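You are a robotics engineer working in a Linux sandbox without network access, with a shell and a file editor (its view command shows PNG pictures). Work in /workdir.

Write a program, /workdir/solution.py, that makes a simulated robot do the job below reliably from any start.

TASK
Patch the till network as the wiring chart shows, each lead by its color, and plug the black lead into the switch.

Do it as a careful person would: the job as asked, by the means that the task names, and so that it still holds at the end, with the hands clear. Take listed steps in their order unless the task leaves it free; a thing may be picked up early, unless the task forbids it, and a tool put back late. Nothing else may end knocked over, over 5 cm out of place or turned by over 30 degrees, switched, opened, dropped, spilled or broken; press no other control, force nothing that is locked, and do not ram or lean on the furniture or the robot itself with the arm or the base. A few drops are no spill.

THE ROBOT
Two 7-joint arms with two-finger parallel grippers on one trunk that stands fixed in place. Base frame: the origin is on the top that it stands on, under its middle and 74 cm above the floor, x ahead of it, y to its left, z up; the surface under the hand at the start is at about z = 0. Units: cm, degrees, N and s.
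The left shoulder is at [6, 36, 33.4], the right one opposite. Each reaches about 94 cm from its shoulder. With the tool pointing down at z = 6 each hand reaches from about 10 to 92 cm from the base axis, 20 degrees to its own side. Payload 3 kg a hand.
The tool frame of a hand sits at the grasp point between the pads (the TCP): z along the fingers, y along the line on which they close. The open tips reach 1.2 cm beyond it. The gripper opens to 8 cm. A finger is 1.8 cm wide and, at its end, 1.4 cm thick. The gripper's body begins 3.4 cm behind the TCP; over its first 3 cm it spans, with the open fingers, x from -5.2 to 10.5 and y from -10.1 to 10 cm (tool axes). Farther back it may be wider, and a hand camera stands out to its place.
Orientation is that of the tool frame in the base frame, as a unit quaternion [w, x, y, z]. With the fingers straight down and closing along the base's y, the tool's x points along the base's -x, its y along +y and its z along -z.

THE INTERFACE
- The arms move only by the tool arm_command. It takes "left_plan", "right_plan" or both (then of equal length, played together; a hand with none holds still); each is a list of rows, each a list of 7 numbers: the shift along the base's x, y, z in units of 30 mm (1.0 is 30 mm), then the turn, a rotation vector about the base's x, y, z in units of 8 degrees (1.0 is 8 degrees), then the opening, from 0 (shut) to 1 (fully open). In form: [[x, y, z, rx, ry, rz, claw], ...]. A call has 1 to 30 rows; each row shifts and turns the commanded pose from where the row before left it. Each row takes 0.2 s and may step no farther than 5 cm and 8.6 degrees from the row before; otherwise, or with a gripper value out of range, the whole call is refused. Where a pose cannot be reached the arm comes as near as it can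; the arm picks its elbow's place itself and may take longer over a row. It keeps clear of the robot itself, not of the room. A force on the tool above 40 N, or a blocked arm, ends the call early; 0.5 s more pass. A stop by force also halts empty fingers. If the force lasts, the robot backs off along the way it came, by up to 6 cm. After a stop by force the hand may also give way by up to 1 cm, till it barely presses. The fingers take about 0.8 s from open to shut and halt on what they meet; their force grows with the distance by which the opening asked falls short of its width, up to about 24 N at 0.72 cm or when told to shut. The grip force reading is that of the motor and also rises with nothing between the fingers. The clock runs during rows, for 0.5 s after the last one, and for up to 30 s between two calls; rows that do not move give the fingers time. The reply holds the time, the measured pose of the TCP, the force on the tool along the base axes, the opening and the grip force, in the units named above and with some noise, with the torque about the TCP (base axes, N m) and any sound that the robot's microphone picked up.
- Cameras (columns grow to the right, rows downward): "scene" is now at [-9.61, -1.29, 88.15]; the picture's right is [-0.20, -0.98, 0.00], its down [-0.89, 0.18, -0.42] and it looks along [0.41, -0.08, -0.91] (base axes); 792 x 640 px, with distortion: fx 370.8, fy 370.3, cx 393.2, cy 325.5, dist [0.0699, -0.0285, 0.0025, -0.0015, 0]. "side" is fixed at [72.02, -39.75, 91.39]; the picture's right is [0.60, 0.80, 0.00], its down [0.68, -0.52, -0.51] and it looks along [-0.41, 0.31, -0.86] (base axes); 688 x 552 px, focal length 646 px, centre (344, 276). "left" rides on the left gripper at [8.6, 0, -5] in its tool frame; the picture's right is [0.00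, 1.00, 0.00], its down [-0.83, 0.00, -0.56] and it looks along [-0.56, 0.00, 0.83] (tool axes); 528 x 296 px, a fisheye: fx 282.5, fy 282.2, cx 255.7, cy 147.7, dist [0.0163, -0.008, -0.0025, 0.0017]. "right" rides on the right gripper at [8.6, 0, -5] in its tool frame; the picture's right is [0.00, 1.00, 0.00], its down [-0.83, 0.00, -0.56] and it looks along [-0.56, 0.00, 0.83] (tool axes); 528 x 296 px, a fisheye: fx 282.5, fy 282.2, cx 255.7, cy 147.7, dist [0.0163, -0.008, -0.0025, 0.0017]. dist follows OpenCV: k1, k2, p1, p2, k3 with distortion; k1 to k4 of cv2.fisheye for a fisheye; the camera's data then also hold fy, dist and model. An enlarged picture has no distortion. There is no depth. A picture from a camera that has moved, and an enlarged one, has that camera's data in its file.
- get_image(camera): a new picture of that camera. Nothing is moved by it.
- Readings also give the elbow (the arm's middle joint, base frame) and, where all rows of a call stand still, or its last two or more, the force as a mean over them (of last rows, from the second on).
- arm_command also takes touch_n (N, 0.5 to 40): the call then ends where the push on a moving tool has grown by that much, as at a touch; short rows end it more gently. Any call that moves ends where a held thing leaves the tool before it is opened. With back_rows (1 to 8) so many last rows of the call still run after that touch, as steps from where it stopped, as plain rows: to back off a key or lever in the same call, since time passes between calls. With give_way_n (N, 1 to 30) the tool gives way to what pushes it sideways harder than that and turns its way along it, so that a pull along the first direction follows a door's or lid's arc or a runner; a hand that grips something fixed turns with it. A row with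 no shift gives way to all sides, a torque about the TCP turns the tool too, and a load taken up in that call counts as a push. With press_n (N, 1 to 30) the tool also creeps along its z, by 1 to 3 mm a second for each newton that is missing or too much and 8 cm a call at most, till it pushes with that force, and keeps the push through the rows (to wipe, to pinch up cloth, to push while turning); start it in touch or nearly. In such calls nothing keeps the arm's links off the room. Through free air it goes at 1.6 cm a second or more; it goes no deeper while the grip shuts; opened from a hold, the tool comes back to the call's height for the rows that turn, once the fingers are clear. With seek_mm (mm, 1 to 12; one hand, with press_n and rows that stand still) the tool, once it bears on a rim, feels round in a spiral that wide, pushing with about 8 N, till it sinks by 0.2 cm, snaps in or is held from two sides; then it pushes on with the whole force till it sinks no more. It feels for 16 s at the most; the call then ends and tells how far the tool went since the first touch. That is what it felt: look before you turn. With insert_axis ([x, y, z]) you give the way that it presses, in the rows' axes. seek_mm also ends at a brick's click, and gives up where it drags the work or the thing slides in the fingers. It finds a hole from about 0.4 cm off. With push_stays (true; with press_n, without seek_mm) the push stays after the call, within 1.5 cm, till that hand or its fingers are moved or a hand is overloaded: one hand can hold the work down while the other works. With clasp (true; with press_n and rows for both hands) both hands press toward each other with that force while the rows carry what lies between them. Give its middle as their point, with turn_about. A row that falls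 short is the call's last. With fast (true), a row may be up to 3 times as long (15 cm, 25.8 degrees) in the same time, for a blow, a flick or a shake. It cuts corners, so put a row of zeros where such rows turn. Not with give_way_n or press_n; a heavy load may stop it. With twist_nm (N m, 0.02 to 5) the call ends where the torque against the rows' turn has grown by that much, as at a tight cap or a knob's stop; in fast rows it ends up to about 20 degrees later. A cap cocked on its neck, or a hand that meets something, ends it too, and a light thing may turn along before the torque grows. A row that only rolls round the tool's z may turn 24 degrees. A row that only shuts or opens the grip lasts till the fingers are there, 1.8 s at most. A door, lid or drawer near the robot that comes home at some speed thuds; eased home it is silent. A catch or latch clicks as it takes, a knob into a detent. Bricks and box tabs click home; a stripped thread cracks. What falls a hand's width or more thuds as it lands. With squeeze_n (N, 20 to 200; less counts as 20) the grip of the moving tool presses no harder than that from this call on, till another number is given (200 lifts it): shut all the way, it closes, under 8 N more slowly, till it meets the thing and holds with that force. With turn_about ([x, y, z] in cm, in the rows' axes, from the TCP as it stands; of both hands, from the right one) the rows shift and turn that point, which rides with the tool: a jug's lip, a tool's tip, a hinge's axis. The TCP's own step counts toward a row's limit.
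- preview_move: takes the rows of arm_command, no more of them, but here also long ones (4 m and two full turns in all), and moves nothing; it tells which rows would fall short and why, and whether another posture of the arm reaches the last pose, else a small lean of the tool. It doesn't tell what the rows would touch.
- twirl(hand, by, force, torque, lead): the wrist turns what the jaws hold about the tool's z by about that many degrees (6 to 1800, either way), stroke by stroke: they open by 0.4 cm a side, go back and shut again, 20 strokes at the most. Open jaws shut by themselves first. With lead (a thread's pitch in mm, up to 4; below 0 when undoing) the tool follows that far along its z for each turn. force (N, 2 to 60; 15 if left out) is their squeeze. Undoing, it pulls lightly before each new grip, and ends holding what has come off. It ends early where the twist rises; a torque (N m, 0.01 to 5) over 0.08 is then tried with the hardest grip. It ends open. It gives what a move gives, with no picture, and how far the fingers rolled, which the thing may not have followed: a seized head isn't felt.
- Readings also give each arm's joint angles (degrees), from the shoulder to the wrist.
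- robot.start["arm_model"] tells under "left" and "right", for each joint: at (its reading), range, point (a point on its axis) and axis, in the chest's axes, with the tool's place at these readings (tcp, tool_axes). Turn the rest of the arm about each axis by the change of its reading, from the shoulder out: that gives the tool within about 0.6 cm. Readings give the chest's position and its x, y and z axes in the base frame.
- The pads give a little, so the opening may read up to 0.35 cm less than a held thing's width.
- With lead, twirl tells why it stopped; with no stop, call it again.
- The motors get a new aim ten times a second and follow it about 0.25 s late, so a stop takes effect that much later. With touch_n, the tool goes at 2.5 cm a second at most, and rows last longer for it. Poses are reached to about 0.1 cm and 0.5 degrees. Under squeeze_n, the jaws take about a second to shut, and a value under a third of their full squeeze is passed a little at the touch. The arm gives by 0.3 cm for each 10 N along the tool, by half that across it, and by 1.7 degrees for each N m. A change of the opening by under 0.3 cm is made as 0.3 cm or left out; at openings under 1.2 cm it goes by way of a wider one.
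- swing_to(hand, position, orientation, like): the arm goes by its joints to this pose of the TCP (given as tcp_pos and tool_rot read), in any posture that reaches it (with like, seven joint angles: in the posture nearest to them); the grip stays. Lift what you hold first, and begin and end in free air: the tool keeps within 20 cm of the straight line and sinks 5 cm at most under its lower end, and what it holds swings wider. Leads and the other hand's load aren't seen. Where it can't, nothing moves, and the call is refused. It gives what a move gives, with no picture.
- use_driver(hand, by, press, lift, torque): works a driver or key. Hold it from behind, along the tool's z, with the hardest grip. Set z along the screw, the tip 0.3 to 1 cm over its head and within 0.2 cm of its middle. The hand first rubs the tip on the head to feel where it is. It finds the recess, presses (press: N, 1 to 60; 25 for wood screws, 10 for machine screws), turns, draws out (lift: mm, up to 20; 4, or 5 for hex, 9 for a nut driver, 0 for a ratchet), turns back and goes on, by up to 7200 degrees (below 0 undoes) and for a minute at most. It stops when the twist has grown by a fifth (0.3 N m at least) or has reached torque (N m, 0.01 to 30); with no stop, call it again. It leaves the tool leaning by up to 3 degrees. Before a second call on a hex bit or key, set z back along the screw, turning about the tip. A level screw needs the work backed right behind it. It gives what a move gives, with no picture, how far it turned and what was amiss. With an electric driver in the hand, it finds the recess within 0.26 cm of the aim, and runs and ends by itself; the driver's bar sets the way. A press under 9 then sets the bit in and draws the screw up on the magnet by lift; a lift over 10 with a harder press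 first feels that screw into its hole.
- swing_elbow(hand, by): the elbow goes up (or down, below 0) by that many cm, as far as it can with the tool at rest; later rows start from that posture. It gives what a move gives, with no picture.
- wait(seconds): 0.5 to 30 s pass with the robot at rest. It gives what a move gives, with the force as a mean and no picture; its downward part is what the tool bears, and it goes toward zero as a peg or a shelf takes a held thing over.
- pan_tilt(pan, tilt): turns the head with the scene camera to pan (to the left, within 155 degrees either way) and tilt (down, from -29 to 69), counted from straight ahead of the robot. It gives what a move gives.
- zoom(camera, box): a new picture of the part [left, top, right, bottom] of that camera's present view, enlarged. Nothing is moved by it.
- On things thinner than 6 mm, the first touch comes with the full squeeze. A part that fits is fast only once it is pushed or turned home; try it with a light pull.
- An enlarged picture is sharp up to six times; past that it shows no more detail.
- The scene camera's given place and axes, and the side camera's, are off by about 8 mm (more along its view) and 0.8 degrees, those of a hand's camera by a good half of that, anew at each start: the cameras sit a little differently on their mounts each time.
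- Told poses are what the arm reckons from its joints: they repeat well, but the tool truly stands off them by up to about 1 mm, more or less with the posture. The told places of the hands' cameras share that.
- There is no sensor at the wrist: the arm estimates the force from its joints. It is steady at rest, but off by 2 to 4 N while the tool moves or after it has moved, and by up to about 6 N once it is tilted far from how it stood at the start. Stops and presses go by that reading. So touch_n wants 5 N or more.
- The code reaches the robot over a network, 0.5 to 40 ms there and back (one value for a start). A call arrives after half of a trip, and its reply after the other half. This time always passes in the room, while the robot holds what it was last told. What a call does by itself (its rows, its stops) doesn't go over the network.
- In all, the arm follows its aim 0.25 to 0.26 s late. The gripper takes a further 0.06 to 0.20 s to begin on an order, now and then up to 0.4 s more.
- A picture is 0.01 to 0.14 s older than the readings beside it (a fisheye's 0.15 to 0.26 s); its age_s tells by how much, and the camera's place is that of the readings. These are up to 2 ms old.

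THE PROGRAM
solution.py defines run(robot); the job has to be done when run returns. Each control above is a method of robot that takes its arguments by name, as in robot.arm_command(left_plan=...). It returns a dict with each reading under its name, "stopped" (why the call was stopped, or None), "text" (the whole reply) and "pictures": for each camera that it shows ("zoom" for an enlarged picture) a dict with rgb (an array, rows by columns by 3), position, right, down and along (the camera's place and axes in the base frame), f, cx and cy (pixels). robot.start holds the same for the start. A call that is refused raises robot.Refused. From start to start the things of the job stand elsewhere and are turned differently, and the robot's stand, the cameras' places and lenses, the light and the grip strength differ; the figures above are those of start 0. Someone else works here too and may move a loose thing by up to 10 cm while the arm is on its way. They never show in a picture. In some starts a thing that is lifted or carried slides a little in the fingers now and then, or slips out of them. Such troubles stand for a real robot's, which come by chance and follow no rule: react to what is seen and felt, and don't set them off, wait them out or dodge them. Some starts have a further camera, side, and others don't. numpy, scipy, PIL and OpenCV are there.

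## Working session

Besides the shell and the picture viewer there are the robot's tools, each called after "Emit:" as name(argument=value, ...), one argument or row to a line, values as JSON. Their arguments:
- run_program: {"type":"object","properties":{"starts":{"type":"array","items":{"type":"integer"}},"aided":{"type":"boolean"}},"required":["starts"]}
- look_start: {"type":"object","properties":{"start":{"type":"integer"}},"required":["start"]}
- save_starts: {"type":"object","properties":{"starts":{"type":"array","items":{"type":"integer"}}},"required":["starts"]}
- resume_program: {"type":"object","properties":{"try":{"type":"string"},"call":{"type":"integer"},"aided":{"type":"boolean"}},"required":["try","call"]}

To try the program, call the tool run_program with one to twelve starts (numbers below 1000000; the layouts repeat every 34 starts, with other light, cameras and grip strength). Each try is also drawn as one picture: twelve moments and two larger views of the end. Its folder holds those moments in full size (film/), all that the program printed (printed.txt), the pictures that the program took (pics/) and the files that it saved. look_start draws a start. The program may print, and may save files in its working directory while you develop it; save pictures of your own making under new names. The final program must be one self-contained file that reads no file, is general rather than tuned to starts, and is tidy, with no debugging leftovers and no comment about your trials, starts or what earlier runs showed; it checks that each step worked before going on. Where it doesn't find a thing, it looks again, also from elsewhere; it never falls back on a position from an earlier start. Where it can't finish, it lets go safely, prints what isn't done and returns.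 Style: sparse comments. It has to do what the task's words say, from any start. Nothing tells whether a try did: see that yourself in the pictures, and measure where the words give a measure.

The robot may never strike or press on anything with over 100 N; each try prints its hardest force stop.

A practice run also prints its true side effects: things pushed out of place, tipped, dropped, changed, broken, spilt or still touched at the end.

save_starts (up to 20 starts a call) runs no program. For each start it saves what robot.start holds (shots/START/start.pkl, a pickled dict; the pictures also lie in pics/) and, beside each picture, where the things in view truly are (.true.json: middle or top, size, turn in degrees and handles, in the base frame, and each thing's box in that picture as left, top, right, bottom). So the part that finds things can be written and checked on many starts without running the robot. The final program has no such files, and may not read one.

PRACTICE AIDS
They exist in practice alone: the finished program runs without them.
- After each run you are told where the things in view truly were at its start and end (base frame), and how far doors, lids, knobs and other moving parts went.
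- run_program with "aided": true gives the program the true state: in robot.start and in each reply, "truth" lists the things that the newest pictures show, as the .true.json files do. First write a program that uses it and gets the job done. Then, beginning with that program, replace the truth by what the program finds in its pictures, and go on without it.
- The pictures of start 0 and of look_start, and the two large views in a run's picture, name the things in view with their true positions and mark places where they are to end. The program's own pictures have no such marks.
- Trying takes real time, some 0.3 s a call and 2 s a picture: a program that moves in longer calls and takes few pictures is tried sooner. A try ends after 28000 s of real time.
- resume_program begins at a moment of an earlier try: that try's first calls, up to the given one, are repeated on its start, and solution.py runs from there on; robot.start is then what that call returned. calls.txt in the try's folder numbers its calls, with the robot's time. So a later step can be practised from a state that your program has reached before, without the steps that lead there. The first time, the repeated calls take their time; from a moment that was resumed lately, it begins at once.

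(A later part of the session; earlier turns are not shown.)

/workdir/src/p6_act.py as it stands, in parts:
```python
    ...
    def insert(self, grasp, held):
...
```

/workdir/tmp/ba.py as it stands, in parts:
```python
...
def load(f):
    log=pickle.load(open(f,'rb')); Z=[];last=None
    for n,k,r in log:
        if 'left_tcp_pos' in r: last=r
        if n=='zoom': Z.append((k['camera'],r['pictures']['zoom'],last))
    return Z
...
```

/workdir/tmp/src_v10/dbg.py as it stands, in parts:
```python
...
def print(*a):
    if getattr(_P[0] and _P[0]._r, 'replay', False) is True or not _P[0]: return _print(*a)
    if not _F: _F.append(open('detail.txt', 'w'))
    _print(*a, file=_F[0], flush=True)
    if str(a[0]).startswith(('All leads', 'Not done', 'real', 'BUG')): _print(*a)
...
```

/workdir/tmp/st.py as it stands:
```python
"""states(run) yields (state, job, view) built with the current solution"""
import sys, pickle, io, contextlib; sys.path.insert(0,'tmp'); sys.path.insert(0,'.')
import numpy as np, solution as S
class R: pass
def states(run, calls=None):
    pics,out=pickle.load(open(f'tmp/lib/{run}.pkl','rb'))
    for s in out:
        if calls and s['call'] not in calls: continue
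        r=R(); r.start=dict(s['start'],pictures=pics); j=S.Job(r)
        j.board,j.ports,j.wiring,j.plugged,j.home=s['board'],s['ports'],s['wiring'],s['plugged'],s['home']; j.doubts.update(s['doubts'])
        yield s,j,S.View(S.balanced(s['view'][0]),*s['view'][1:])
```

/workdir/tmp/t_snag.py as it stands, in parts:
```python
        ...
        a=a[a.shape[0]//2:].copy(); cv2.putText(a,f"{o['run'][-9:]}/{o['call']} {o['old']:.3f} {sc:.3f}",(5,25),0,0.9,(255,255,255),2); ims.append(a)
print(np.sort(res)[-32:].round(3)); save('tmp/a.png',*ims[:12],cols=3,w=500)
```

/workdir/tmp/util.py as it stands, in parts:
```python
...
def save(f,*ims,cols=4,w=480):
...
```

Emit:
run_program(
  starts=[1032,1033,1034,1035,1036,1037,1038,1039,1040,1041,1042],
)

```text
start 1032: the program ran to its end; ended at 1032 s after 566 calls; force stops 0; side effects: none; picture: runs/038_start1032/film.png
truly, at the start (base frame, cm): yellow patch lead middle [36.6, 15.1, 0.3]; yellow plug middle [35.6, 38.9, 0.7], turned 2.0 degrees; yellow plug middle [37.5, -8.8, 0.7], turned -178.0 degrees; green patch lead middle [19.0, 1.2, 0.3]; green plug middle [15.6, 24.8, 0.7], turned 8.0 degrees; green plug middle [22.4, -22.5, 0.7], turned -172.0 degrees; red patch lead middle [28.4, 11.3, 0.3]; red plug middle [25.3, 35.0, 0.7], turned 7.0 degrees; red plug middle [31.4, -12.4, 0.7], turned -173.0 degrees; black power lead middle [30.6, -27.9, 0.6]; black plug middle [35.4, -22.2, 0.7], turned -75.0 degrees; wiring chart middle [61.3, -0.5, 13.3], turned -88.0 degrees; faucet lever middle [38.6, -40.2, 0.8], turned 0.0 degrees; chrome spout nut middle [43.6, -48.0, 0.6], turned -90.0 degrees; line laser power switch middle [98.4, -31.0, 44.4], turned to -0.0 degrees (shut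 0.0, open 50.0); red valve cartridge middle [35.8, -48.0, 2.7], turned -70.0 degrees
truly, at the end (base frame, cm): yellow patch lead middle [29.4, 10.6, 2.1]; yellow plug middle [38.9, 27.1, 3.4], turned -89.0 degrees; yellow plug middle [38.9, -5.7, 3.4], turned -92.0 degrees; green patch lead middle [26.7, 12.0, 1.8]; green plug middle [38.8, 22.7, 3.4], turned -90.0 degrees; green plug middle [38.8, 2.7, 3.4], turned -89.0 degrees; red patch lead middle [28.1, 4.0, 1.5]; red plug middle [38.9, 18.3, 3.4], turned -89.0 degrees; red plug middle [38.9, -9.9, 3.4], turned -92.0 degrees; black power lead middle [31.1, -21.9, 1.4]; black plug middle [38.7, -15.6, 3.4], turned -92.0 degrees; chrome valve cover middle [43.6, -55.5, 1.6], turned -90.0 degrees; bonnet nut middle [35.8, -55.5, 0.8], turned -90.0 degrees; swing spout middle [24.5, -77.8, 3.5], turned 0.0 degrees; rubber valve seat middle [28.0, -55.5, 0.8], turned -90.0 degrees; white bearing ring middle [26.0, -62.5, 0.4], turned -90.0 degrees
truly, parts that move: line laser power switch turns from 0 (shut) to 50 (open) degrees: -0 at the start, -0 to -0 on the way, -0 at the end
the yellow plug does not go into TILL; looking again
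the yellow plug does not go into TILL; looking again
All leads are plugged in as the chart shows.

start 1033: the program ran to its end; ended at 687 s after 373 calls; force stops 1, the hardest at 40 N; side effects: none; picture: runs/038_start1033/film.png
truly, at the start (base frame, cm): yellow patch lead middle [34.8, 18.6, 0.3]; yellow plug middle [36.9, 42.4, 0.7], turned -5.0 degrees; yellow plug middle [32.6, -5.2, 0.7], turned 175.0 degrees; green patch lead middle [21.6, -0.4, 0.3]; green plug middle [23.1, 23.4, 0.7], turned -4.0 degrees; green plug middle [19.9, -24.3, 0.7], turned 176.0 degrees; red patch lead middle [27.4, 0.8, 0.3]; red plug middle [31.2, 24.4, 0.7], turned -9.0 degrees; red plug middle [23.6, -22.8, 0.7], turned 171.0 degrees; black power lead middle [30.5, -28.8, 0.6]; black plug middle [35.3, -24.2, 0.7], turned -76.0 degrees; wiring chart middle [61.4, 5.3, 13.3], turned -87.0 degrees; faucet lever middle [38.6, -40.2, 0.8], turned 0.0 degrees; chrome spout nut middle [43.6, -48.0, 0.6], turned -90.0 degrees; red valve cartridge middle [35.8, -48.0, 2.7], turned -70.0 degrees; chrome valve cover middle [43.6, -55.5, 1.6], turned -90.0 degrees
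truly, at the end (base frame, cm): yellow patch lead middle [30.1, 10.7, 2.0]; yellow plug middle [38.9, 27.1, 3.4], turned -88.0 degrees; yellow plug middle [38.9, -5.7, 3.4], turned -92.0 degrees; green patch lead middle [26.7, 12.2, 1.9]; green plug middle [38.9, 22.7, 3.4], turned -90.0 degrees; green plug middle [38.9, 2.7, 3.4], turned -90.0 degrees; red patch lead middle [29.6, 4.3, 1.4]; red plug middle [38.9, 18.3, 3.4], turned -91.0 degrees; red plug middle [38.9, -9.9, 3.4], turned -90.0 degrees; black power lead middle [31.1, -21.7, 1.4]; black plug middle [38.7, -15.7, 3.4], turned -90.0 degrees; chrome valve cover middle [43.6, -55.5, 1.6], turned -90.0 degrees; bonnet nut middle [35.8, -55.5, 0.8], turned -90.0 degrees; swing spout middle [24.5, -77.8, 3.5], turned 0.0 degrees; rubber valve seat middle [28.0, -55.5, 0.8], turned -90.0 degrees; white bearing ring middle [26.0, -62.5, 0.4], turned -90.0 degrees
truly, parts that move: line laser power switch turns from 0 (shut) to 50 (open) degrees: -0 at the start, -0 to -0 on the way, -0 at the end
the red lead cannot be taken that way; looking again
the right arm did not arrive (stopped in row 5 (right hand): the held thing left the tool; the commanded pose is now the measured one); looking again
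All leads are plugged in as the chart shows.

start 1034: the program ran to its end; ended at 525 s after 295 calls; force stops 0; side effects: none; picture: runs/038_start1034/film.png
truly, at the start (base frame, cm): yellow patch lead middle [29.8, 0.8, 0.3]; yellow plug middle [33.6, 24.4, 0.7], turned -9.0 degrees; yellow plug middle [25.9, -22.8, 0.7], turned 171.0 degrees; green patch lead middle [16.3, -1.3, 0.3]; green plug middle [18.0, 22.5, 0.7], turned -4.0 degrees; green plug middle [14.3, -25.2, 0.7], turned 176.0 degrees; red patch lead middle [37.0, 16.6, 0.3]; red plug middle [37.3, 40.5, 0.7], turned -1.0 degrees; red plug middle [36.7, -7.3, 0.7], turned 179.0 degrees; black power lead middle [30.8, -28.6, 0.6]; black plug middle [36.0, -24.2, 0.7], turned -77.0 degrees; wiring chart middle [61.1, 3.1, 13.3], turned -92.0 degrees; faucet lever middle [38.6, -40.2, 0.8], turned 0.0 degrees; chrome spout nut middle [43.6, -48.0, 0.6], turned -90.0 degrees; red valve cartridge middle [35.8, -48.0, 2.7], turned -70.0 degrees
truly, at the end (base frame, cm): yellow patch lead middle [29.6, 10.6, 1.7]; yellow plug middle [38.9, 27.1, 3.4], turned -89.0 degrees; yellow plug middle [38.9, -5.7, 3.4], turned -91.0 degrees; green patch lead middle [26.8, 12.2, 1.7]; green plug middle [38.9, 22.7, 3.4], turned -90.0 degrees; green plug middle [38.9, 2.7, 3.4], turned -89.0 degrees; red patch lead middle [28.1, 3.8, 1.7]; red plug middle [38.9, 18.3, 3.4], turned -88.0 degrees; red plug middle [38.8, -9.9, 3.4], turned -90.0 degrees; black power lead middle [31.1, -21.8, 1.4]; black plug middle [38.7, -15.7, 3.4], turned -90.0 degrees; chrome valve cover middle [43.6, -55.5, 1.6], turned -90.0 degrees; bonnet nut middle [35.8, -55.5, 0.8], turned -90.0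 degrees; swing spout middle [24.5, -77.8, 3.5], turned 0.0 degrees; rubber valve seat middle [28.0, -55.5, 0.8], turned -90.0 degrees; white bearing ring middle [26.0, -62.5, 0.4], turned -90.0 degrees
truly, parts that move: line laser power switch turns from 0 (shut) to 50 (open) degrees: -0 at the start, -0 to -0 on the way, -0 at the end
All leads are plugged in as the chart shows.

start 1035: the program ran to its end; ended at 1545 s after 818 calls; force stops 0; side effects: none; picture: runs/038_start1035/film.png
truly, at the start (base frame, cm): yellow patch lead middle [36.0, 13.0, 0.3]; yellow plug middle [35.9, 36.9, 0.7], turned 0.0 degrees; yellow plug middle [36.1, -10.9, 0.7], turned -180.0 degrees; green patch lead middle [20.7, 3.1, 0.3]; green plug middle [18.9, 26.9, 0.7], turned 4.0 degrees; green plug middle [22.4, -20.8, 0.7], turned -176.0 degrees; red patch lead middle [31.6, 15.7, 0.3]; red plug middle [32.7, 39.6, 0.7], turned -3.0 degrees; red plug middle [30.4, -8.1, 0.7], turned 177.0 degrees; black power lead middle [30.4, -28.4, 0.6]; black plug middle [34.5, -22.2, 0.7], turned -69.0 degrees; wiring chart middle [61.7, 6.3, 13.3], turned -88.0 degrees; faucet lever middle [38.6, -40.2, 0.8], turned 0.0 degrees; chrome spout nut middle [43.6, -48.0, 0.6], turned -90.0 degrees
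truly, at the end (base frame, cm): yellow patch lead middle [29.5, 10.5, 1.6]; yellow plug middle [38.9, 27.0, 3.4], turned -88.0 degrees; yellow plug middle [38.9, -5.7, 3.4], turned -92.0 degrees; green patch lead middle [28.2, 15.4, 2.3]; green plug middle [38.9, 22.7, 3.4], turned -90.0 degrees; green plug middle [38.9, 2.7, 3.4], turned -90.0 degrees; red patch lead middle [28.2, 4.4, 1.5]; red plug middle [38.9, 18.3, 3.4], turned -90.0 degrees; red plug middle [38.9, -9.9, 3.4], turned -92.0 degrees; black power lead middle [31.1, -21.9, 1.5]; black plug middle [38.7, -15.7, 3.5], turned -90.0 degrees; chrome valve cover middle [43.6, -55.5, 1.6], turned -90.0 degrees; bonnet nut middle [35.8, -55.5, 0.8], turned -90.0 degrees; swing spout middle [24.5, -77.8, 3.5], turned 0.0 degrees; rubber valve seat middle [28.0, -55.5, 0.8], turned -90.0 degrees; white bearing ring middle [26.0, -62.5, 0.4], turned -90.0 degrees
truly, parts that move: line laser power switch turns from 0 (shut) to 50 (open) degrees: -0 at the start, -0 to -0 on the way, -0 at the end
the yellow lead cannot be taken that way; looking again
the yellow plug does not go into PORT 3; looking again
the yellow lead cannot be taken that way; looking again
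it found no way there; nothing moved; looking again
the right arm cannot get there; looking again
All leads are plugged in as the chart shows.

start 1036: the program ran to its end; ended at 870 s after 469 calls; force stops 1, the hardest at 40 N; side effects: none; picture: runs/038_start1036/film.png
truly, at the start (base frame, cm): yellow patch lead middle [31.7, 21.4, 0.3]; yellow plug middle [25.6, 44.4, 0.7], turned 19.0 degrees; yellow plug middle [35.9, -2.1, 0.7], turned -171.0 degrees; green patch lead middle [22.3, 5.9, 0.3]; green plug middle [27.6, 29.1, 0.7], turned -10.0 degrees; green plug middle [15.7, -17.1, 0.7], turned 164.0 degrees; red patch lead middle [32.6, 12.5, 0.5]; red plug middle [36.2, 35.9, 0.7], turned -2.0 degrees; red plug middle [26.7, -10.6, 0.7], turned 168.0 degrees; black power lead middle [29.1, -18.1, 0.6]; black plug middle [31.8, -12.2, 0.7], turned -75.0 degrees; wiring chart middle [61.6, 12.7, 13.3], turned -89.0 degrees; faucet lever middle [38.6, -30.2, 0.8], turned 0.0 degrees; chrome spout nut middle [43.6, -38.0, 0.6], turned -90.0 degrees; red valve cartridge middle [35.8, -38.0, 2.7], turned -70.0 degrees; chrome valve cover middle [43.6, -45.5, 1.6], turned -90.0 degrees
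truly, at the end (base frame, cm): yellow patch lead middle [29.7, 20.5, 1.9]; yellow plug middle [38.9, 37.1, 3.4], turned -89.0 degrees; yellow plug middle [38.9, 4.3, 3.4], turned -91.0 degrees; green patch lead middle [26.7, 22.1, 1.8]; green plug middle [38.9, 32.7, 3.4], turned -89.0 degrees; green plug middle [38.8, 12.7, 3.4], turned -89.0 degrees; red patch lead middle [28.1, 14.0, 1.6]; red plug middle [38.9, 28.3, 3.4], turned -89.0 degrees; red plug middle [38.9, 0.1, 3.4], turned -92.0 degrees; black power lead middle [31.1, -11.7, 1.4]; black plug middle [38.7, -5.7, 3.4], turned -92.0 degrees; swing spout middle [24.5, -67.8, 3.5], turned 0.0 degrees; faucet leaflet middle [60.4, -68.0, 13.3], turned -90.0 degrees; white bearing ring middle [26.0, -52.5, 0.4], turned -90.0 degrees; chrome valve cover middle [43.6, -45.5, 1.6], turned -90.0 degrees; bonnet nut middle [35.8, -45.5, 0.8], turned -90.0 degrees
truly, parts that move: line laser power switch turns from 0 (shut) to 50 (open) degrees: -0 at the start, -0 to -0 on the way, -0 at the end
the yellow lead cannot be taken that way; looking again
All leads are plugged in as the chart shows.

start 1037: the program ran to its end; ended at 2980 s after 1589 calls; force stops 0; side effects: none; picture: runs/038_start1037/film.png
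truly, at the start (base frame, cm): yellow patch lead middle [34.6, -7.7, 0.5]; yellow plug middle [37.9, 15.5, 0.7], turned 3.0 degrees; yellow plug middle [27.6, -30.4, 0.7], turned 165.0 degrees; green patch lead middle [15.0, -13.5, 0.3]; green plug middle [9.9, 9.8, 0.7], turned 12.0 degrees; green plug middle [20.0, -36.9, 0.7], turned -168.0 degrees; red patch lead middle [34.5, -3.6, 0.3]; red plug middle [29.6, 19.7, 0.7], turned 4.0 degrees; red plug middle [38.3, -27.1, 0.7], turned 178.0 degrees; black power lead middle [30.3, -39.8, 0.6]; black plug middle [33.9, -35.4, 0.7], turned -72.0 degrees; wiring chart middle [60.9, -10.6, 13.3], turned -90.0 degrees; faucet lever middle [38.6, -50.2, 0.8], turned 0.0 degrees; red valve cartridge middle [35.8, -58.0, 2.7], turned -70.0 degrees; chrome spout nut middle [43.6, -58.0, 0.6], turned -90.0 degrees; blue index button middle [28.0, -58.0, 0.6], turned -90.0 degrees
truly, at the end (base frame, cm): yellow patch lead middle [30.2, 1.0, 2.2]; yellow plug middle [38.9, 17.1, 3.4], turned 91.0 degrees; yellow plug middle [38.9, -15.7, 3.4], turned 88.0 degrees; green patch lead middle [27.4, 0.1, 1.8]; green plug middle [38.8, 12.7, 3.4], turned -90.0 degrees; green plug middle [38.8, -7.3, 3.4], turned -88.0 degrees; red patch lead middle [26.7, -7.0, 1.6]; red plug middle [29.8, 6.6, 0.9], turned -79.0 degrees; red plug middle [38.9, -19.9, 3.4], turned -89.0 degrees; black power lead middle [31.1, -31.5, 1.4]; black plug middle [38.7, -25.7, 3.4], turned -90.0 degrees; red valve cartridge middle [35.8, -58.0, 2.7], turned -70.0 degrees; chrome valve cover middle [43.6, -65.5, 1.6], turned -90.0 degrees; bonnet nut middle [35.8, -65.5, 0.8], turned -90.0 degrees; rubber valve seat middle [28.0, -65.5, 0.8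], turned -90.0 degrees; blue index button middle [28.0, -58.0, 0.6], turned -90.0 degrees
truly, parts that move: line laser power switch turns from 0 (shut) to 50 (open) degrees: -0 at the start, -0 to -0 on the way, -0 at the end
the red lead cannot be taken that way; looking again
the yellow lead cannot be taken that way; looking again
the yellow cable is no longer there; looking again
the yellow lead cannot be taken that way; looking again
the yellow cable is no longer there; looking again
the yellow lead cannot be taken that way; looking again
the yellow cable is no longer there; looking again
the yellow lead cannot be taken that way; looking again
the yellow cable is no longer there; looking again
the yellow cable is no longer there; looking again
the yellow cable is no longer there; looking again
the yellow cable is no longer there; looking again
the yellow lead cannot be taken that way; looking again
the yellow cable is no longer there; looking again
the yellow lead cannot be taken that way; looking again
the yellow lead cannot be taken that way; looking again
the yellow lead cannot be taken that way; looking again
the yellow lead cannot be taken that way; looking again
the left arm did not arrive (stopped in row 7 (left hand): the held thing left the tool; the commanded pose is now the measured one); looking again
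the yellow lead cannot be taken that way; looking again
the yellow lead cannot be taken that way; looking again
the right arm did not arrive (stopped in row 5 (right hand): the force on the tool changed by as much as was asked; the commanded pose now lies on the row's line, as far along as the tool got); looking again
the yellow lead cannot be taken that way; looking again
the yellow cable is no longer there; looking again
the yellow lead cannot be taken that way; looking again
the yellow lead cannot be taken that way; looking again
the yellow lead cannot be taken that way; looking again
the yellow cable is no longer there; looking again
the yellow cable is no longer there; looking again
the right arm did not arrive (stopped in row 4 (right hand): the force on the tool changed by as much as was asked; the commanded pose now lies on the row's line, as far along as the tool got); looking again
the yellow lead cannot be taken that way; looking again
the yellow lead cannot be taken that way; looking again
the yellow lead cannot be taken that way; looking again
the yellow lead cannot be taken that way; looking again
the yellow lead cannot be taken that way; looking again
the red lead cannot be taken that way; looking again
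Not done: red in CAMERA

start 1038: the program ran to its end; ended at 1007 s after 535 calls; force stops 0; side effects: none; picture: runs/038_start1038/film.png
truly, at the start (base frame, cm): yellow patch lead middle [38.4, 28.0, 0.3]; yellow plug middle [37.8, 51.9, 0.7], turned 2.0 degrees; yellow plug middle [38.7, 4.1, 0.7], turned -180.0 degrees; green patch lead middle [16.5, 6.9, 0.3]; green plug middle [21.2, 30.3, 0.7], turned -12.0 degrees; green plug middle [11.6, -16.5, 0.7], turned 168.0 degrees; red patch lead middle [33.2, 16.8, 0.3]; red plug middle [34.1, 40.6, 0.7], turned 3.0 degrees; red plug middle [29.8, -6.8, 0.7], turned 170.0 degrees; black power lead middle [31.3, -19.3, 0.6]; black plug middle [36.7, -14.9, 0.7], turned -72.0 degrees; wiring chart middle [61.9, 6.5, 13.3], turned -89.0 degrees; faucet lever middle [38.6, -30.2, 0.8], turned 0.0 degrees
truly, at the end (base frame, cm): yellow patch lead middle [29.4, 20.7, 1.7]; yellow plug middle [38.9, 37.0, 3.4], turned -88.0 degrees; yellow plug middle [38.9, 4.3, 3.4], turned -92.0 degrees; green patch lead middle [27.1, 21.5, 1.6]; green plug middle [38.9, 32.7, 3.4], turned -90.0 degrees; green plug middle [38.9, 12.7, 3.4], turned -88.0 degrees; red patch lead middle [29.2, 12.6, 1.6]; red plug middle [38.9, 28.2, 3.4], turned -88.0 degrees; red plug middle [38.9, 0.1, 3.4], turned -91.0 degrees; black power lead middle [31.2, -11.7, 1.3]; black plug middle [38.7, -5.7, 3.4], turned -90.0 degrees; swing spout middle [24.5, -67.8, 3.5], turned 0.0 degrees; faucet leaflet middle [60.4, -68.0, 13.3], turned -90.0 degrees; white bearing ring middle [26.0, -52.5, 0.4], turned -90.0 degrees; chrome valve cover middle [43.6, -45.5, 1.6], turned -90.0 degrees; bonnet nut middle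 [35.8, -45.5, 0.8], turned -90.0 degrees
truly, parts that move: line laser power switch turns from 0 (shut) to 50 (open) degrees: -0 at the start, -0 to -0 on the way, -0 at the end
it found no way there; nothing moved; looking again
All leads are plugged in as the chart shows.

start 1039: the program ran to its end; ended at 542 s after 299 calls; force stops 0; side effects: none; picture: runs/038_start1039/film.png
truly, at the start (base frame, cm): yellow patch lead middle [31.8, -8.2, 0.3]; yellow plug middle [37.2, 15.1, 0.7], turned -13.0 degrees; yellow plug middle [26.4, -31.5, 0.7], turned 167.0 degrees; green patch lead middle [19.3, -2.9, 0.3]; green plug middle [16.9, 20.9, 0.7], turned 6.0 degrees; green plug middle [21.6, -26.7, 0.7], turned -174.0 degrees; red patch lead middle [25.5, -1.6, 0.3]; red plug middle [21.6, 22.0, 0.7], turned 9.0 degrees; red plug middle [29.5, -25.1, 0.7], turned -168.0 degrees; black power lead middle [29.7, -38.7, 0.6]; black plug middle [32.7, -32.9, 0.7], turned -72.0 degrees; wiring chart middle [61.3, -7.3, 13.3], turned -92.0 degrees; faucet lever middle [38.6, -50.2, 0.8], turned 0.0 degrees; chrome spout nut middle [43.6, -58.0, 0.6], turned -90.0 degrees; red valve cartridge middle [35.8, -58.0, 2.7], turned -70.0 degrees; chrome valve cover middle [43.6, -65.5, 1.6], turned -90.0 degrees
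truly, at the end (base frame, cm): yellow patch lead middle [29.4, 0.7, 2.0]; yellow plug middle [38.9, 17.1, 3.4], turned -89.0 degrees; yellow plug middle [38.8, -15.7, 3.4], turned -92.0 degrees; green patch lead middle [26.7, 2.2, 1.7]; green plug middle [38.9, 12.7, 3.4], turned -90.0 degrees; green plug middle [38.9, -7.3, 3.4], turned -90.0 degrees; red patch lead middle [28.2, -6.0, 1.6]; red plug middle [38.9, 8.3, 3.4], turned -89.0 degrees; red plug middle [38.9, -19.9, 3.4], turned -90.0 degrees; black power lead middle [31.1, -31.9, 1.4]; black plug middle [38.7, -25.7, 3.4], turned -90.0 degrees; red valve cartridge middle [35.8, -58.0, 2.7], turned -70.0 degrees; chrome valve cover middle [43.6, -65.5, 1.6], turned -90.0 degrees; bonnet nut middle [35.8, -65.5, 0.8], turned -90.0 degrees; rubber valve seat middle [28.0, -65.5, 0.8], turned -90.0 degrees; blue index button middle [28.0, -58.0, 0.6], turned -90.0 degrees
truly, parts that move: line laser power switch turns from 0 (shut) to 50 (open) degrees: -0 at the start, -0 to -0 on the way, -0 at the end
All leads are plugged in as the chart shows.

start 1040: the program ran to its end; ended at 574 s after 319 calls; force stops 0; side effects: none; picture: runs/038_start1040/film.png
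truly, at the start (base frame, cm): yellow patch lead middle [23.2, -2.0, 0.3]; yellow plug middle [28.9, 21.0, 0.7], turned -6.0 degrees; yellow plug middle [16.4, -24.8, 0.7], turned 166.0 degrees; green patch lead middle [22.5, 8.4, 0.5]; green plug middle [21.6, 32.1, 0.7], turned -8.0 degrees; green plug middle [28.0, -14.7, 0.7], turned -163.0 degrees; red patch lead middle [33.4, 16.3, 0.3]; red plug middle [35.5, 40.1, 0.7], turned -5.0 degrees; red plug middle [31.2, -7.5, 0.7], turned 175.0 degrees; black power lead middle [30.6, -29.4, 0.6]; black plug middle [34.3, -23.6, 0.7], turned -62.0 degrees; wiring chart middle [61.3, 3.9, 13.3], turned -93.0 degrees; faucet lever middle [38.6, -40.2, 0.8], turned 0.0 degrees; chrome spout nut middle [43.6, -48.0, 0.6], turned -90.0 degrees; red valve cartridge middle [35.8, -48.0, 2.7], turned -70.0 degrees
truly, at the end (base frame, cm): yellow patch lead middle [29.3, 10.6, 2.4]; yellow plug middle [38.9, 27.1, 3.4], turned -88.0 degrees; yellow plug middle [38.9, -5.7, 3.4], turned -92.0 degrees; green patch lead middle [27.3, 11.6, 2.5]; green plug middle [38.9, 22.7, 3.4], turned -90.0 degrees; green plug middle [38.9, 2.7, 3.4], turned -90.0 degrees; red patch lead middle [28.1, 3.8, 1.6]; red plug middle [38.9, 18.3, 3.4], turned -88.0 degrees; red plug middle [38.9, -9.9, 3.4], turned -91.0 degrees; black power lead middle [31.1, -21.5, 1.3]; black plug middle [38.7, -15.7, 3.4], turned -90.0 degrees; chrome valve cover middle [43.6, -55.5, 1.6], turned -90.0 degrees; bonnet nut middle [35.8, -55.5, 0.8], turned -90.0 degrees; swing spout middle [24.5, -77.8, 3.5], turned 0.0 degrees; rubber valve seat middle [28.0, -55.5, 0.8], turned -90.0 degrees; white bearing ring middle [26.0, -62.5, 0.4], turned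 -90.0 degrees
All leads are plugged in as the chart shows.

start 1041: the program ran to its end; ended at 676 s after 388 calls; force stops 0; side effects: none; picture: runs/038_start1041/film.png
truly, at the start (base frame, cm): yellow patch lead middle [26.8, -0.4, 0.5]; yellow plug middle [31.8, 22.7, 0.7], turned -6.0 degrees; yellow plug middle [21.4, -23.6, 0.7], turned 174.0 degrees; green patch lead middle [13.7, 0.5, 0.3]; green plug middle [18.1, 24.0, 0.7], turned -11.0 degrees; green plug middle [9.3, -23.0, 0.7], turned 169.0 degrees; red patch lead middle [28.1, 4.3, 0.3]; red plug middle [25.5, 28.1, 0.7], turned 1.0 degrees; red plug middle [30.6, -19.5, 0.7], turned -179.0 degrees; black power lead middle [24.8, -35.5, 0.6]; black plug middle [26.6, -30.8, 0.7], turned -69.0 degrees; wiring chart middle [57.1, -2.6, 13.3], turned -89.0 degrees; chrome spout nut middle [38.6, -53.0, 0.6], turned -90.0 degrees; faucet lever middle [33.6, -45.2, 0.8], turned 0.0 degrees; chrome valve cover middle [38.6, -60.5, 1.6], turned -90.0 degrees; red valve cartridge middle [30.8, -53.0, 2.7], turned -70.0 degrees
truly, at the end (base frame, cm): yellow patch lead middle [24.5, 5.5, 1.6]; yellow plug middle [33.9, 22.1, 3.4], turned -88.0 degrees; yellow plug middle [33.9, -10.7, 3.4], turned -92.0 degrees; green patch lead middle [21.7, 7.3, 1.7]; green plug middle [33.9, 17.7, 3.4], turned -90.0 degrees; green plug middle [33.9, -2.3, 3.4], turned -90.0 degrees; red patch lead middle [23.2, -1.0, 1.6]; red plug middle [33.9, 13.3, 3.4], turned -90.0 degrees; red plug middle [33.9, -14.9, 3.4], turned -90.0 degrees; black power lead middle [26.1, -26.5, 1.5]; black plug middle [33.7, -20.7, 3.4], turned -90.0 degrees; chrome valve cover middle [38.6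, -60.5, 1.6], turned -90.0 degrees; bonnet nut middle [30.8, -60.5, 0.8], turned -90.0 degrees; red valve cartridge middle [30.8, -53.0, 2.7], turned -70.0 degrees; chrome spout nut middle [38.6, -53.0, 0.6], turned -90.0 degrees; rubber valve seat middle [23.0, -60.5, 0.8], turned -90.0 degrees
truly, parts that move: line laser power switch turns from 0 (shut) to 50 (open) degrees: -0 at the start, -0 to -0 on the way, -0 at the end
the left arm did not arrive (stopped in row 3 (left hand): the arm was blocked (forearm on the robot's body); the commanded pose is now the measured one); looking again
All leads are plugged in as the chart shows.

start 1042: the program ran to its end; ended at 604 s after 339 calls; force stops 0; side effects: none; picture: runs/038_start1042/film.png
truly, at the start (base frame, cm): yellow patch lead middle [35.6, 17.6, 0.3]; yellow plug middle [36.3, 41.4, 0.7], turned -3.0 degrees; yellow plug middle [32.2, -6.1, 0.7], turned 166.0 degrees; green patch lead middle [16.0, 1.5, 0.3]; green plug middle [17.7, 25.4, 0.7], turned -4.0 degrees; green plug middle [14.2, -22.3, 0.7], turned 176.0 degrees; red patch lead middle [34.2, 11.9, 0.5]; red plug middle [29.6, 35.3, 0.7], turned 10.0 degrees; red plug middle [37.7, -11.7, 0.7], turned -175.0 degrees; black power lead middle [28.8, -28.0, 0.6]; black plug middle [30.4, -21.1, 0.7], turned -68.0 degrees; wiring chart middle [60.6, -1.7, 13.3], turned -91.0 degrees; faucet lever middle [38.6, -40.2, 0.8], turned 0.0 degrees; chrome spout nut middle [43.6, -48.0, 0.6], turned -90.0 degrees
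truly, at the end (base frame, cm): yellow patch lead middle [29.5, 10.6, 2.1]; yellow plug middle [38.9, 27.1, 3.4], turned -89.0 degrees; yellow plug middle [38.9, -5.7, 3.4], turned -91.0 degrees; green patch lead middle [26.7, 12.2, 1.8]; green plug middle [38.9, 22.7, 3.4], turned -89.0 degrees; green plug middle [38.9, 2.7, 3.4], turned -90.0 degrees; red patch lead middle [28.1, 3.8, 1.5]; red plug middle [38.9, 18.3, 3.4], turned -88.0 degrees; red plug middle [38.9, -9.9, 3.4], turned -91.0 degrees; black power lead middle [31.1, -21.8, 1.4]; black plug middle [38.7, -15.7, 3.4], turned -90.0 degrees; chrome valve cover middle [43.6, -55.5, 1.6], turned -90.0 degrees; bonnet nut middle [35.8, -55.5, 0.8], turned -90.0 degrees; swing spout middle [24.5, -77.8, 3.5], turned 0.0 degrees; rubber valve seat middle [28.0, -55.5, 0.8], turned -90.0 degrees; white bearing ring middle [26.0, -62.5, 0.4], turned -90.0 degrees
All leads are plugged in as the chart shows.
```

```bash
cd /workdir && md5sum solution.py tmp/final_v1.py && ls runs/038_start1037/film && ls runs/038_start1037/pics | wc -l && ls runs/038_start1037/pics | sed -n '1,16p' | tr '\n' ' ' && cat tmp/state.py src/st.py && cat tmp/util.py | head -20
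```

```text
ccb08ccb7019744942976dcc11cad1f2  solution.py
ccb08ccb7019744942976dcc11cad1f2  tmp/final_v1.py
00_0s.png
01_45s.png
02_146s.png
03_248s.png
04_399s.png
05_764s.png
06_951s.png
07_1308s.png
08_1620s.png
09_1995s.png
10_2719s.png
11_2980s.png
618
000_left.json 000_left.png 000_right.json 000_right.png 000_scene.json 000_scene.png 000_side.json 000_side.png 008_scene.json 008_scene.png 009_zoom.json 009_zoom.png 010_zoom.json 010_zoom.png 014_zoom.json 014_zoom.png """state.py RUN/CALL ... : writes src/st.py with the job's states at those calls, for resume_program"""
import sys, importlib.util, io, contextlib; sys.path.insert(0,'tmp')
from replay import *
L=lambda a:np.round(a,5).tolist(); D={}
for a in sys.argv[1:]:
    run,call=a.split('/'); call=int(call)
    sp=importlib.util.spec_from_file_location('S',f'runs/{run}/solution.py'); S=importlib.util.module_from_spec(sp); sys.modules['S']=S; sp.loader.exec_module(S)
    J=[]; I=S.Job.__init__
    def init(s,r): J.append(s); I(s,r)
    S.Job.__init__=init
    r=Fake('runs/'+run,call)
    try:
        with contextlib.redirect_stdout(io.StringIO()): S.run(r)
    except End: pass
    j=J[0]; t=r.log[call][2]['time_s']
    D[t]=dict(chest=L(r.start['chest position']),board=L(j.board),ports=L(j.ports),fix=L(j.scene_fix),mounts=[L(a.mount) for a in j.arms],wiring=j.wiring,plugged=[int(x) for x in j.plugged],home=[int(x) for x in j.home],doubts=dict(j.doubts))
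    print(a,r.log[call][0],t,j.plugged,j.home,[l for l in open(f'runs/{run}/calls.txt') if l.split() and l.split()[0].rstrip(':.')==str(call)][:1])
open('src/st.py','w').write(f'''

def restored(robot):
    D = {D}
    d = D[min(D, key=lambda t: abs(t - robot.start['time_s']))]
    robot.start.setdefault('chest position', d['chest'])
    robot.start['pictures'] = {{n: robot.get_image(camera=n)['pictures'][n] for n in ('left', 'right')}}
    job = Job(robot)
    job.board, job.ports, job.scene_fix = np.array(d['board']), np.array(d['ports']), np.array(d['fix'])
    job.arms[0].mount, job.arms[1].mount = map(np.array, d['mounts'])
    job.wiring, job.plugged, job.home = d['wiring'], set(d['plugged']), set(d['home'])
    job.doubts.update(d['doubts'])
    job.scene = View.of(robot.get_image(camera='scene')['pictures']['scene'])
    return job


def run(robot):
    job = restored(robot)
    job.work()
    job.park()
    print('All leads' if len(job.home) == 7 else 'Not done', job.home)
''')


def restored(robot):
    D = {332.9: {'chest': [0.01, -0.0, 33.41], 'board': [39.56025, 27.12875, 0.00165, -0.09725, 0.0, 0.0], 'ports': [[0.0, 0.0, 3.4], [0.0, -4.4, 3.4], [0.0, -8.8, 3.4], [0.0, -13.2, 3.4], [0.00438, -24.4021, 3.40146], [0.00438, -28.6021, 3.40146], [0.00438, -32.8021, 3.40146], [0.00438, -37.0021, 3.40146], [0.00438, -42.8021, 3.40146]], 'fix': [[0.99998, 0.00667, 1e-05, -39.42435], [-0.00667, 0.99997, -0.00311, -26.36845], [-3e-05, 0.00311, 1.0, -0.12265], [0.0, 0.0, 0.0, 1.0]], 'mounts': [[0.03595, 0.07402, 0.36662, -0.03732, 0.4148, 0.00149], [-0.05115, 0.66485, 0.12592, -0.56105, 0.45926, 0.37561]], 'wiring': {'yellow': [0, 6], 'green': [1, 4], 'red': [2, 7], 'black': [8]}, 'plugged': [0, 2, 4, 6, 7], 'home': [0, 2, 4, 6, 7], 'doubts': {}}, 645.1: {'chest': [0.01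, -0.0, 33.41], 'board': [39.56025, 27.12875, 0.00165, -0.09725, 0.0, 0.0], 'ports': [[0.0, 0.0, 3.4], [0.0, -4.4, 3.4], [0.0, -8.8, 3.4], [0.0, -13.2, 3.4], [0.00438, -24.4021, 3.40146], [0.00438, -28.6021, 3.40146], [0.00438, -32.8021, 3.40146], [0.00438, -37.0021, 3.40146], [0.00438, -42.8021, 3.40146]], 'fix': [[0.99998, 0.00667, 1e-05, -39.42435], [-0.00667, 0.99997, -0.00311, -26.36845], [-3e-05, 0.00311, 1.0, -0.12265], [0.0, 0.0, 0.0, 1.0]], 'mounts': [[0.03595, 0.07402, 0.36662, -0.03732, 0.4148, 0.00149], [-0.05115, 0.66485, 0.12592, -0.56105, 0.45926, 0.37561]], 'wiring': {'yellow': [0, 6], 'green': [1, 4], 'red': [2, 7], 'black': [8]}, 'plugged': [0, 2, 4, 6, 7], 'home': [0, 2, 4, 6, 7], 'doubts': {1: 1}}}
    d = D[min(D, key=lambda t: abs(t - robot.start['time_s']))]
    robot.start.setdefault('chest position', d['chest'])
    robot.start['pictures'] = {n: robot.get_image(camera=n)['pictures'][n] for n in ('left', 'right')}
    job = Job(robot)
    job.board, job.ports, job.scene_fix = np.array(d['board']), np.array(d['ports']), np.array(d['fix'])
    job.arms[0].mount, job.arms[1].mount = map(np.array, d['mounts'])
    job.wiring, job.plugged, job.home = d['wiring'], set(d['plugged']), set(d['home'])
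    job.doubts.update(d['doubts'])
    job.scene = View.of(robot.get_image(camera='scene')['pictures']['scene'])
    return job


import json, cv2, numpy as np
def pic(S,f):
    j=json.load(open(f[:-4]+'.json')); j['rgb']=np.ascontiguousarray(cv2.imread(f)[...,::-1]); return S.View.of(j)
def save(f,*ims,cols=4,w=480):
    out=[]
    for im in ims:
        if im.ndim==2: im=np.repeat(im[...,None],3,2)
        im=np.ascontiguousarray(np.clip(im,0,255).astype(np.uint8)); out.append(cv2.resize(im,(w,int(im.shape[0]*w/im.shape[1])),interpolation=cv2.INTER_AREA))
    rows=[]
    for i in range(0,len(out),cols):
        g=out[i:i+cols]; r=np.zeros((max(x.shape[0] for x in g),w*cols,3),np.uint8)
        for j,x in enumerate(g): r[:x.shape[0],j*w:(j+1)*w]=x
        rows.append(r)
    cv2.imwrite(f,np.vstack(rows)[...,::-1])
```

```bash
cd /workdir && cat > tmp/scenes.py <<'EOF'
"""scenes.py RUN cols first last [stride]: scene zooms of a run without log"""
import sys,glob,json; sys.path.insert(0,'tmp')
from util import *
run,cols,a,b=sys.argv[1],*map(int,sys.argv[2:5]); st=int(sys.argv[5]) if len(sys.argv)>5 else 1
fs=sorted(glob.glob(f'runs/{run}/pics/*_zoom.json'),key=lambda f:int(f.split('/')[-1].split('_')[0])); ims=[]; ns=[]
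for f in fs:
    n=int(f.split('/')[-1].split('_')[0]); j=json.load(open(f))
    if j['position'][2]>70 and a<=n<=b: ns.append((n,f))
print([n for n,_ in ns])
for n,f in ns[::st]:
    im=cv2.imread(f[:-5]+'.png')[...,::-1]; h,w=im.shape[:2]; im=np.ascontiguousarray(im[int(.2*h):int(.8*h),int(.05*w):int(.85*w)])
    cv2.putText(im,str(n),(5,30),0,1.1,(255,0,255),2); ims.append(im)
save('tmp/a.png',*ims,cols=cols,w=1560//cols)
EOF
python3 tmp/scenes.py 038_start1037 4 40 500
```

```text
[53, 54, 86, 108, 136, 150, 178, 207, 234, 278, 305, 332, 359, 405, 431, 473, 499]
```

View /workdir/tmp/a.png

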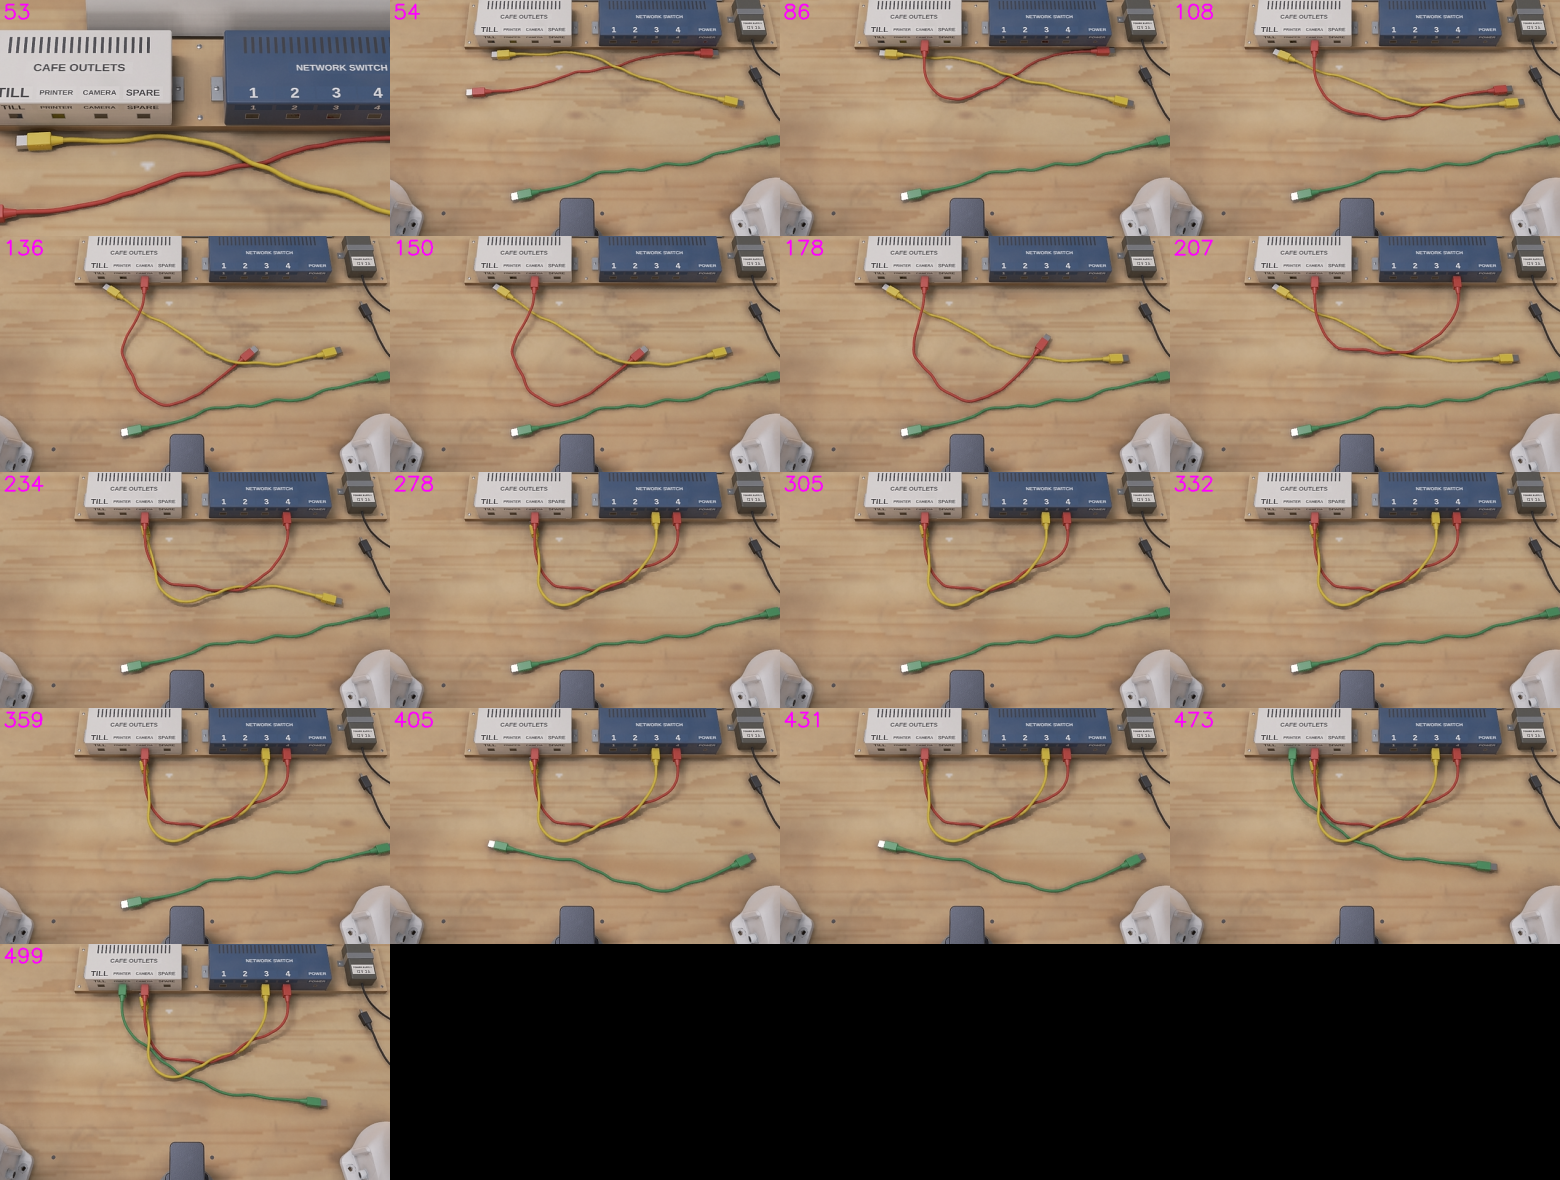

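```bash
cd /workdir && ls runs/038_start1037/pics/*_zoom.png | sed 's/.*\///; s/_zoom.png//' | sort -n | awk '$1>200 && $1<345' | tr '\n' ' '; cat > tmp/pics.py <<'EOF'
import sys; sys.path.insert(0,'tmp')
from util import *
run,cols=sys.argv[1],int(sys.argv[2]); ims=[]
for n in sys.argv[3:]:
    im=np.ascontiguousarray(cv2.imread(f'runs/{run}/pics/{int(n):03d}_zoom.png')[...,::-1]); cv2.putText(im,n,(5,35),0,1.2,(255,0,255),3); ims.append(im)
save('tmp/a.png',*ims,cols=cols,w=1560//cols)
EOF
python3 tmp/pics.py 038_start1037 4 $(ls runs/038_start1037/pics/*_zoom.png | sed 's/.*\///; s/_zoom.png//' | sort -n | awk '$1>207 && $1<305 && $1!=234 && $1!=278' | head -12 | tr '\n' ' ')
```

```text
207 212 215 230 234 240 247 255 258 264 268 278 283 290 298 301 305 311 318 326 328 332 337 
```

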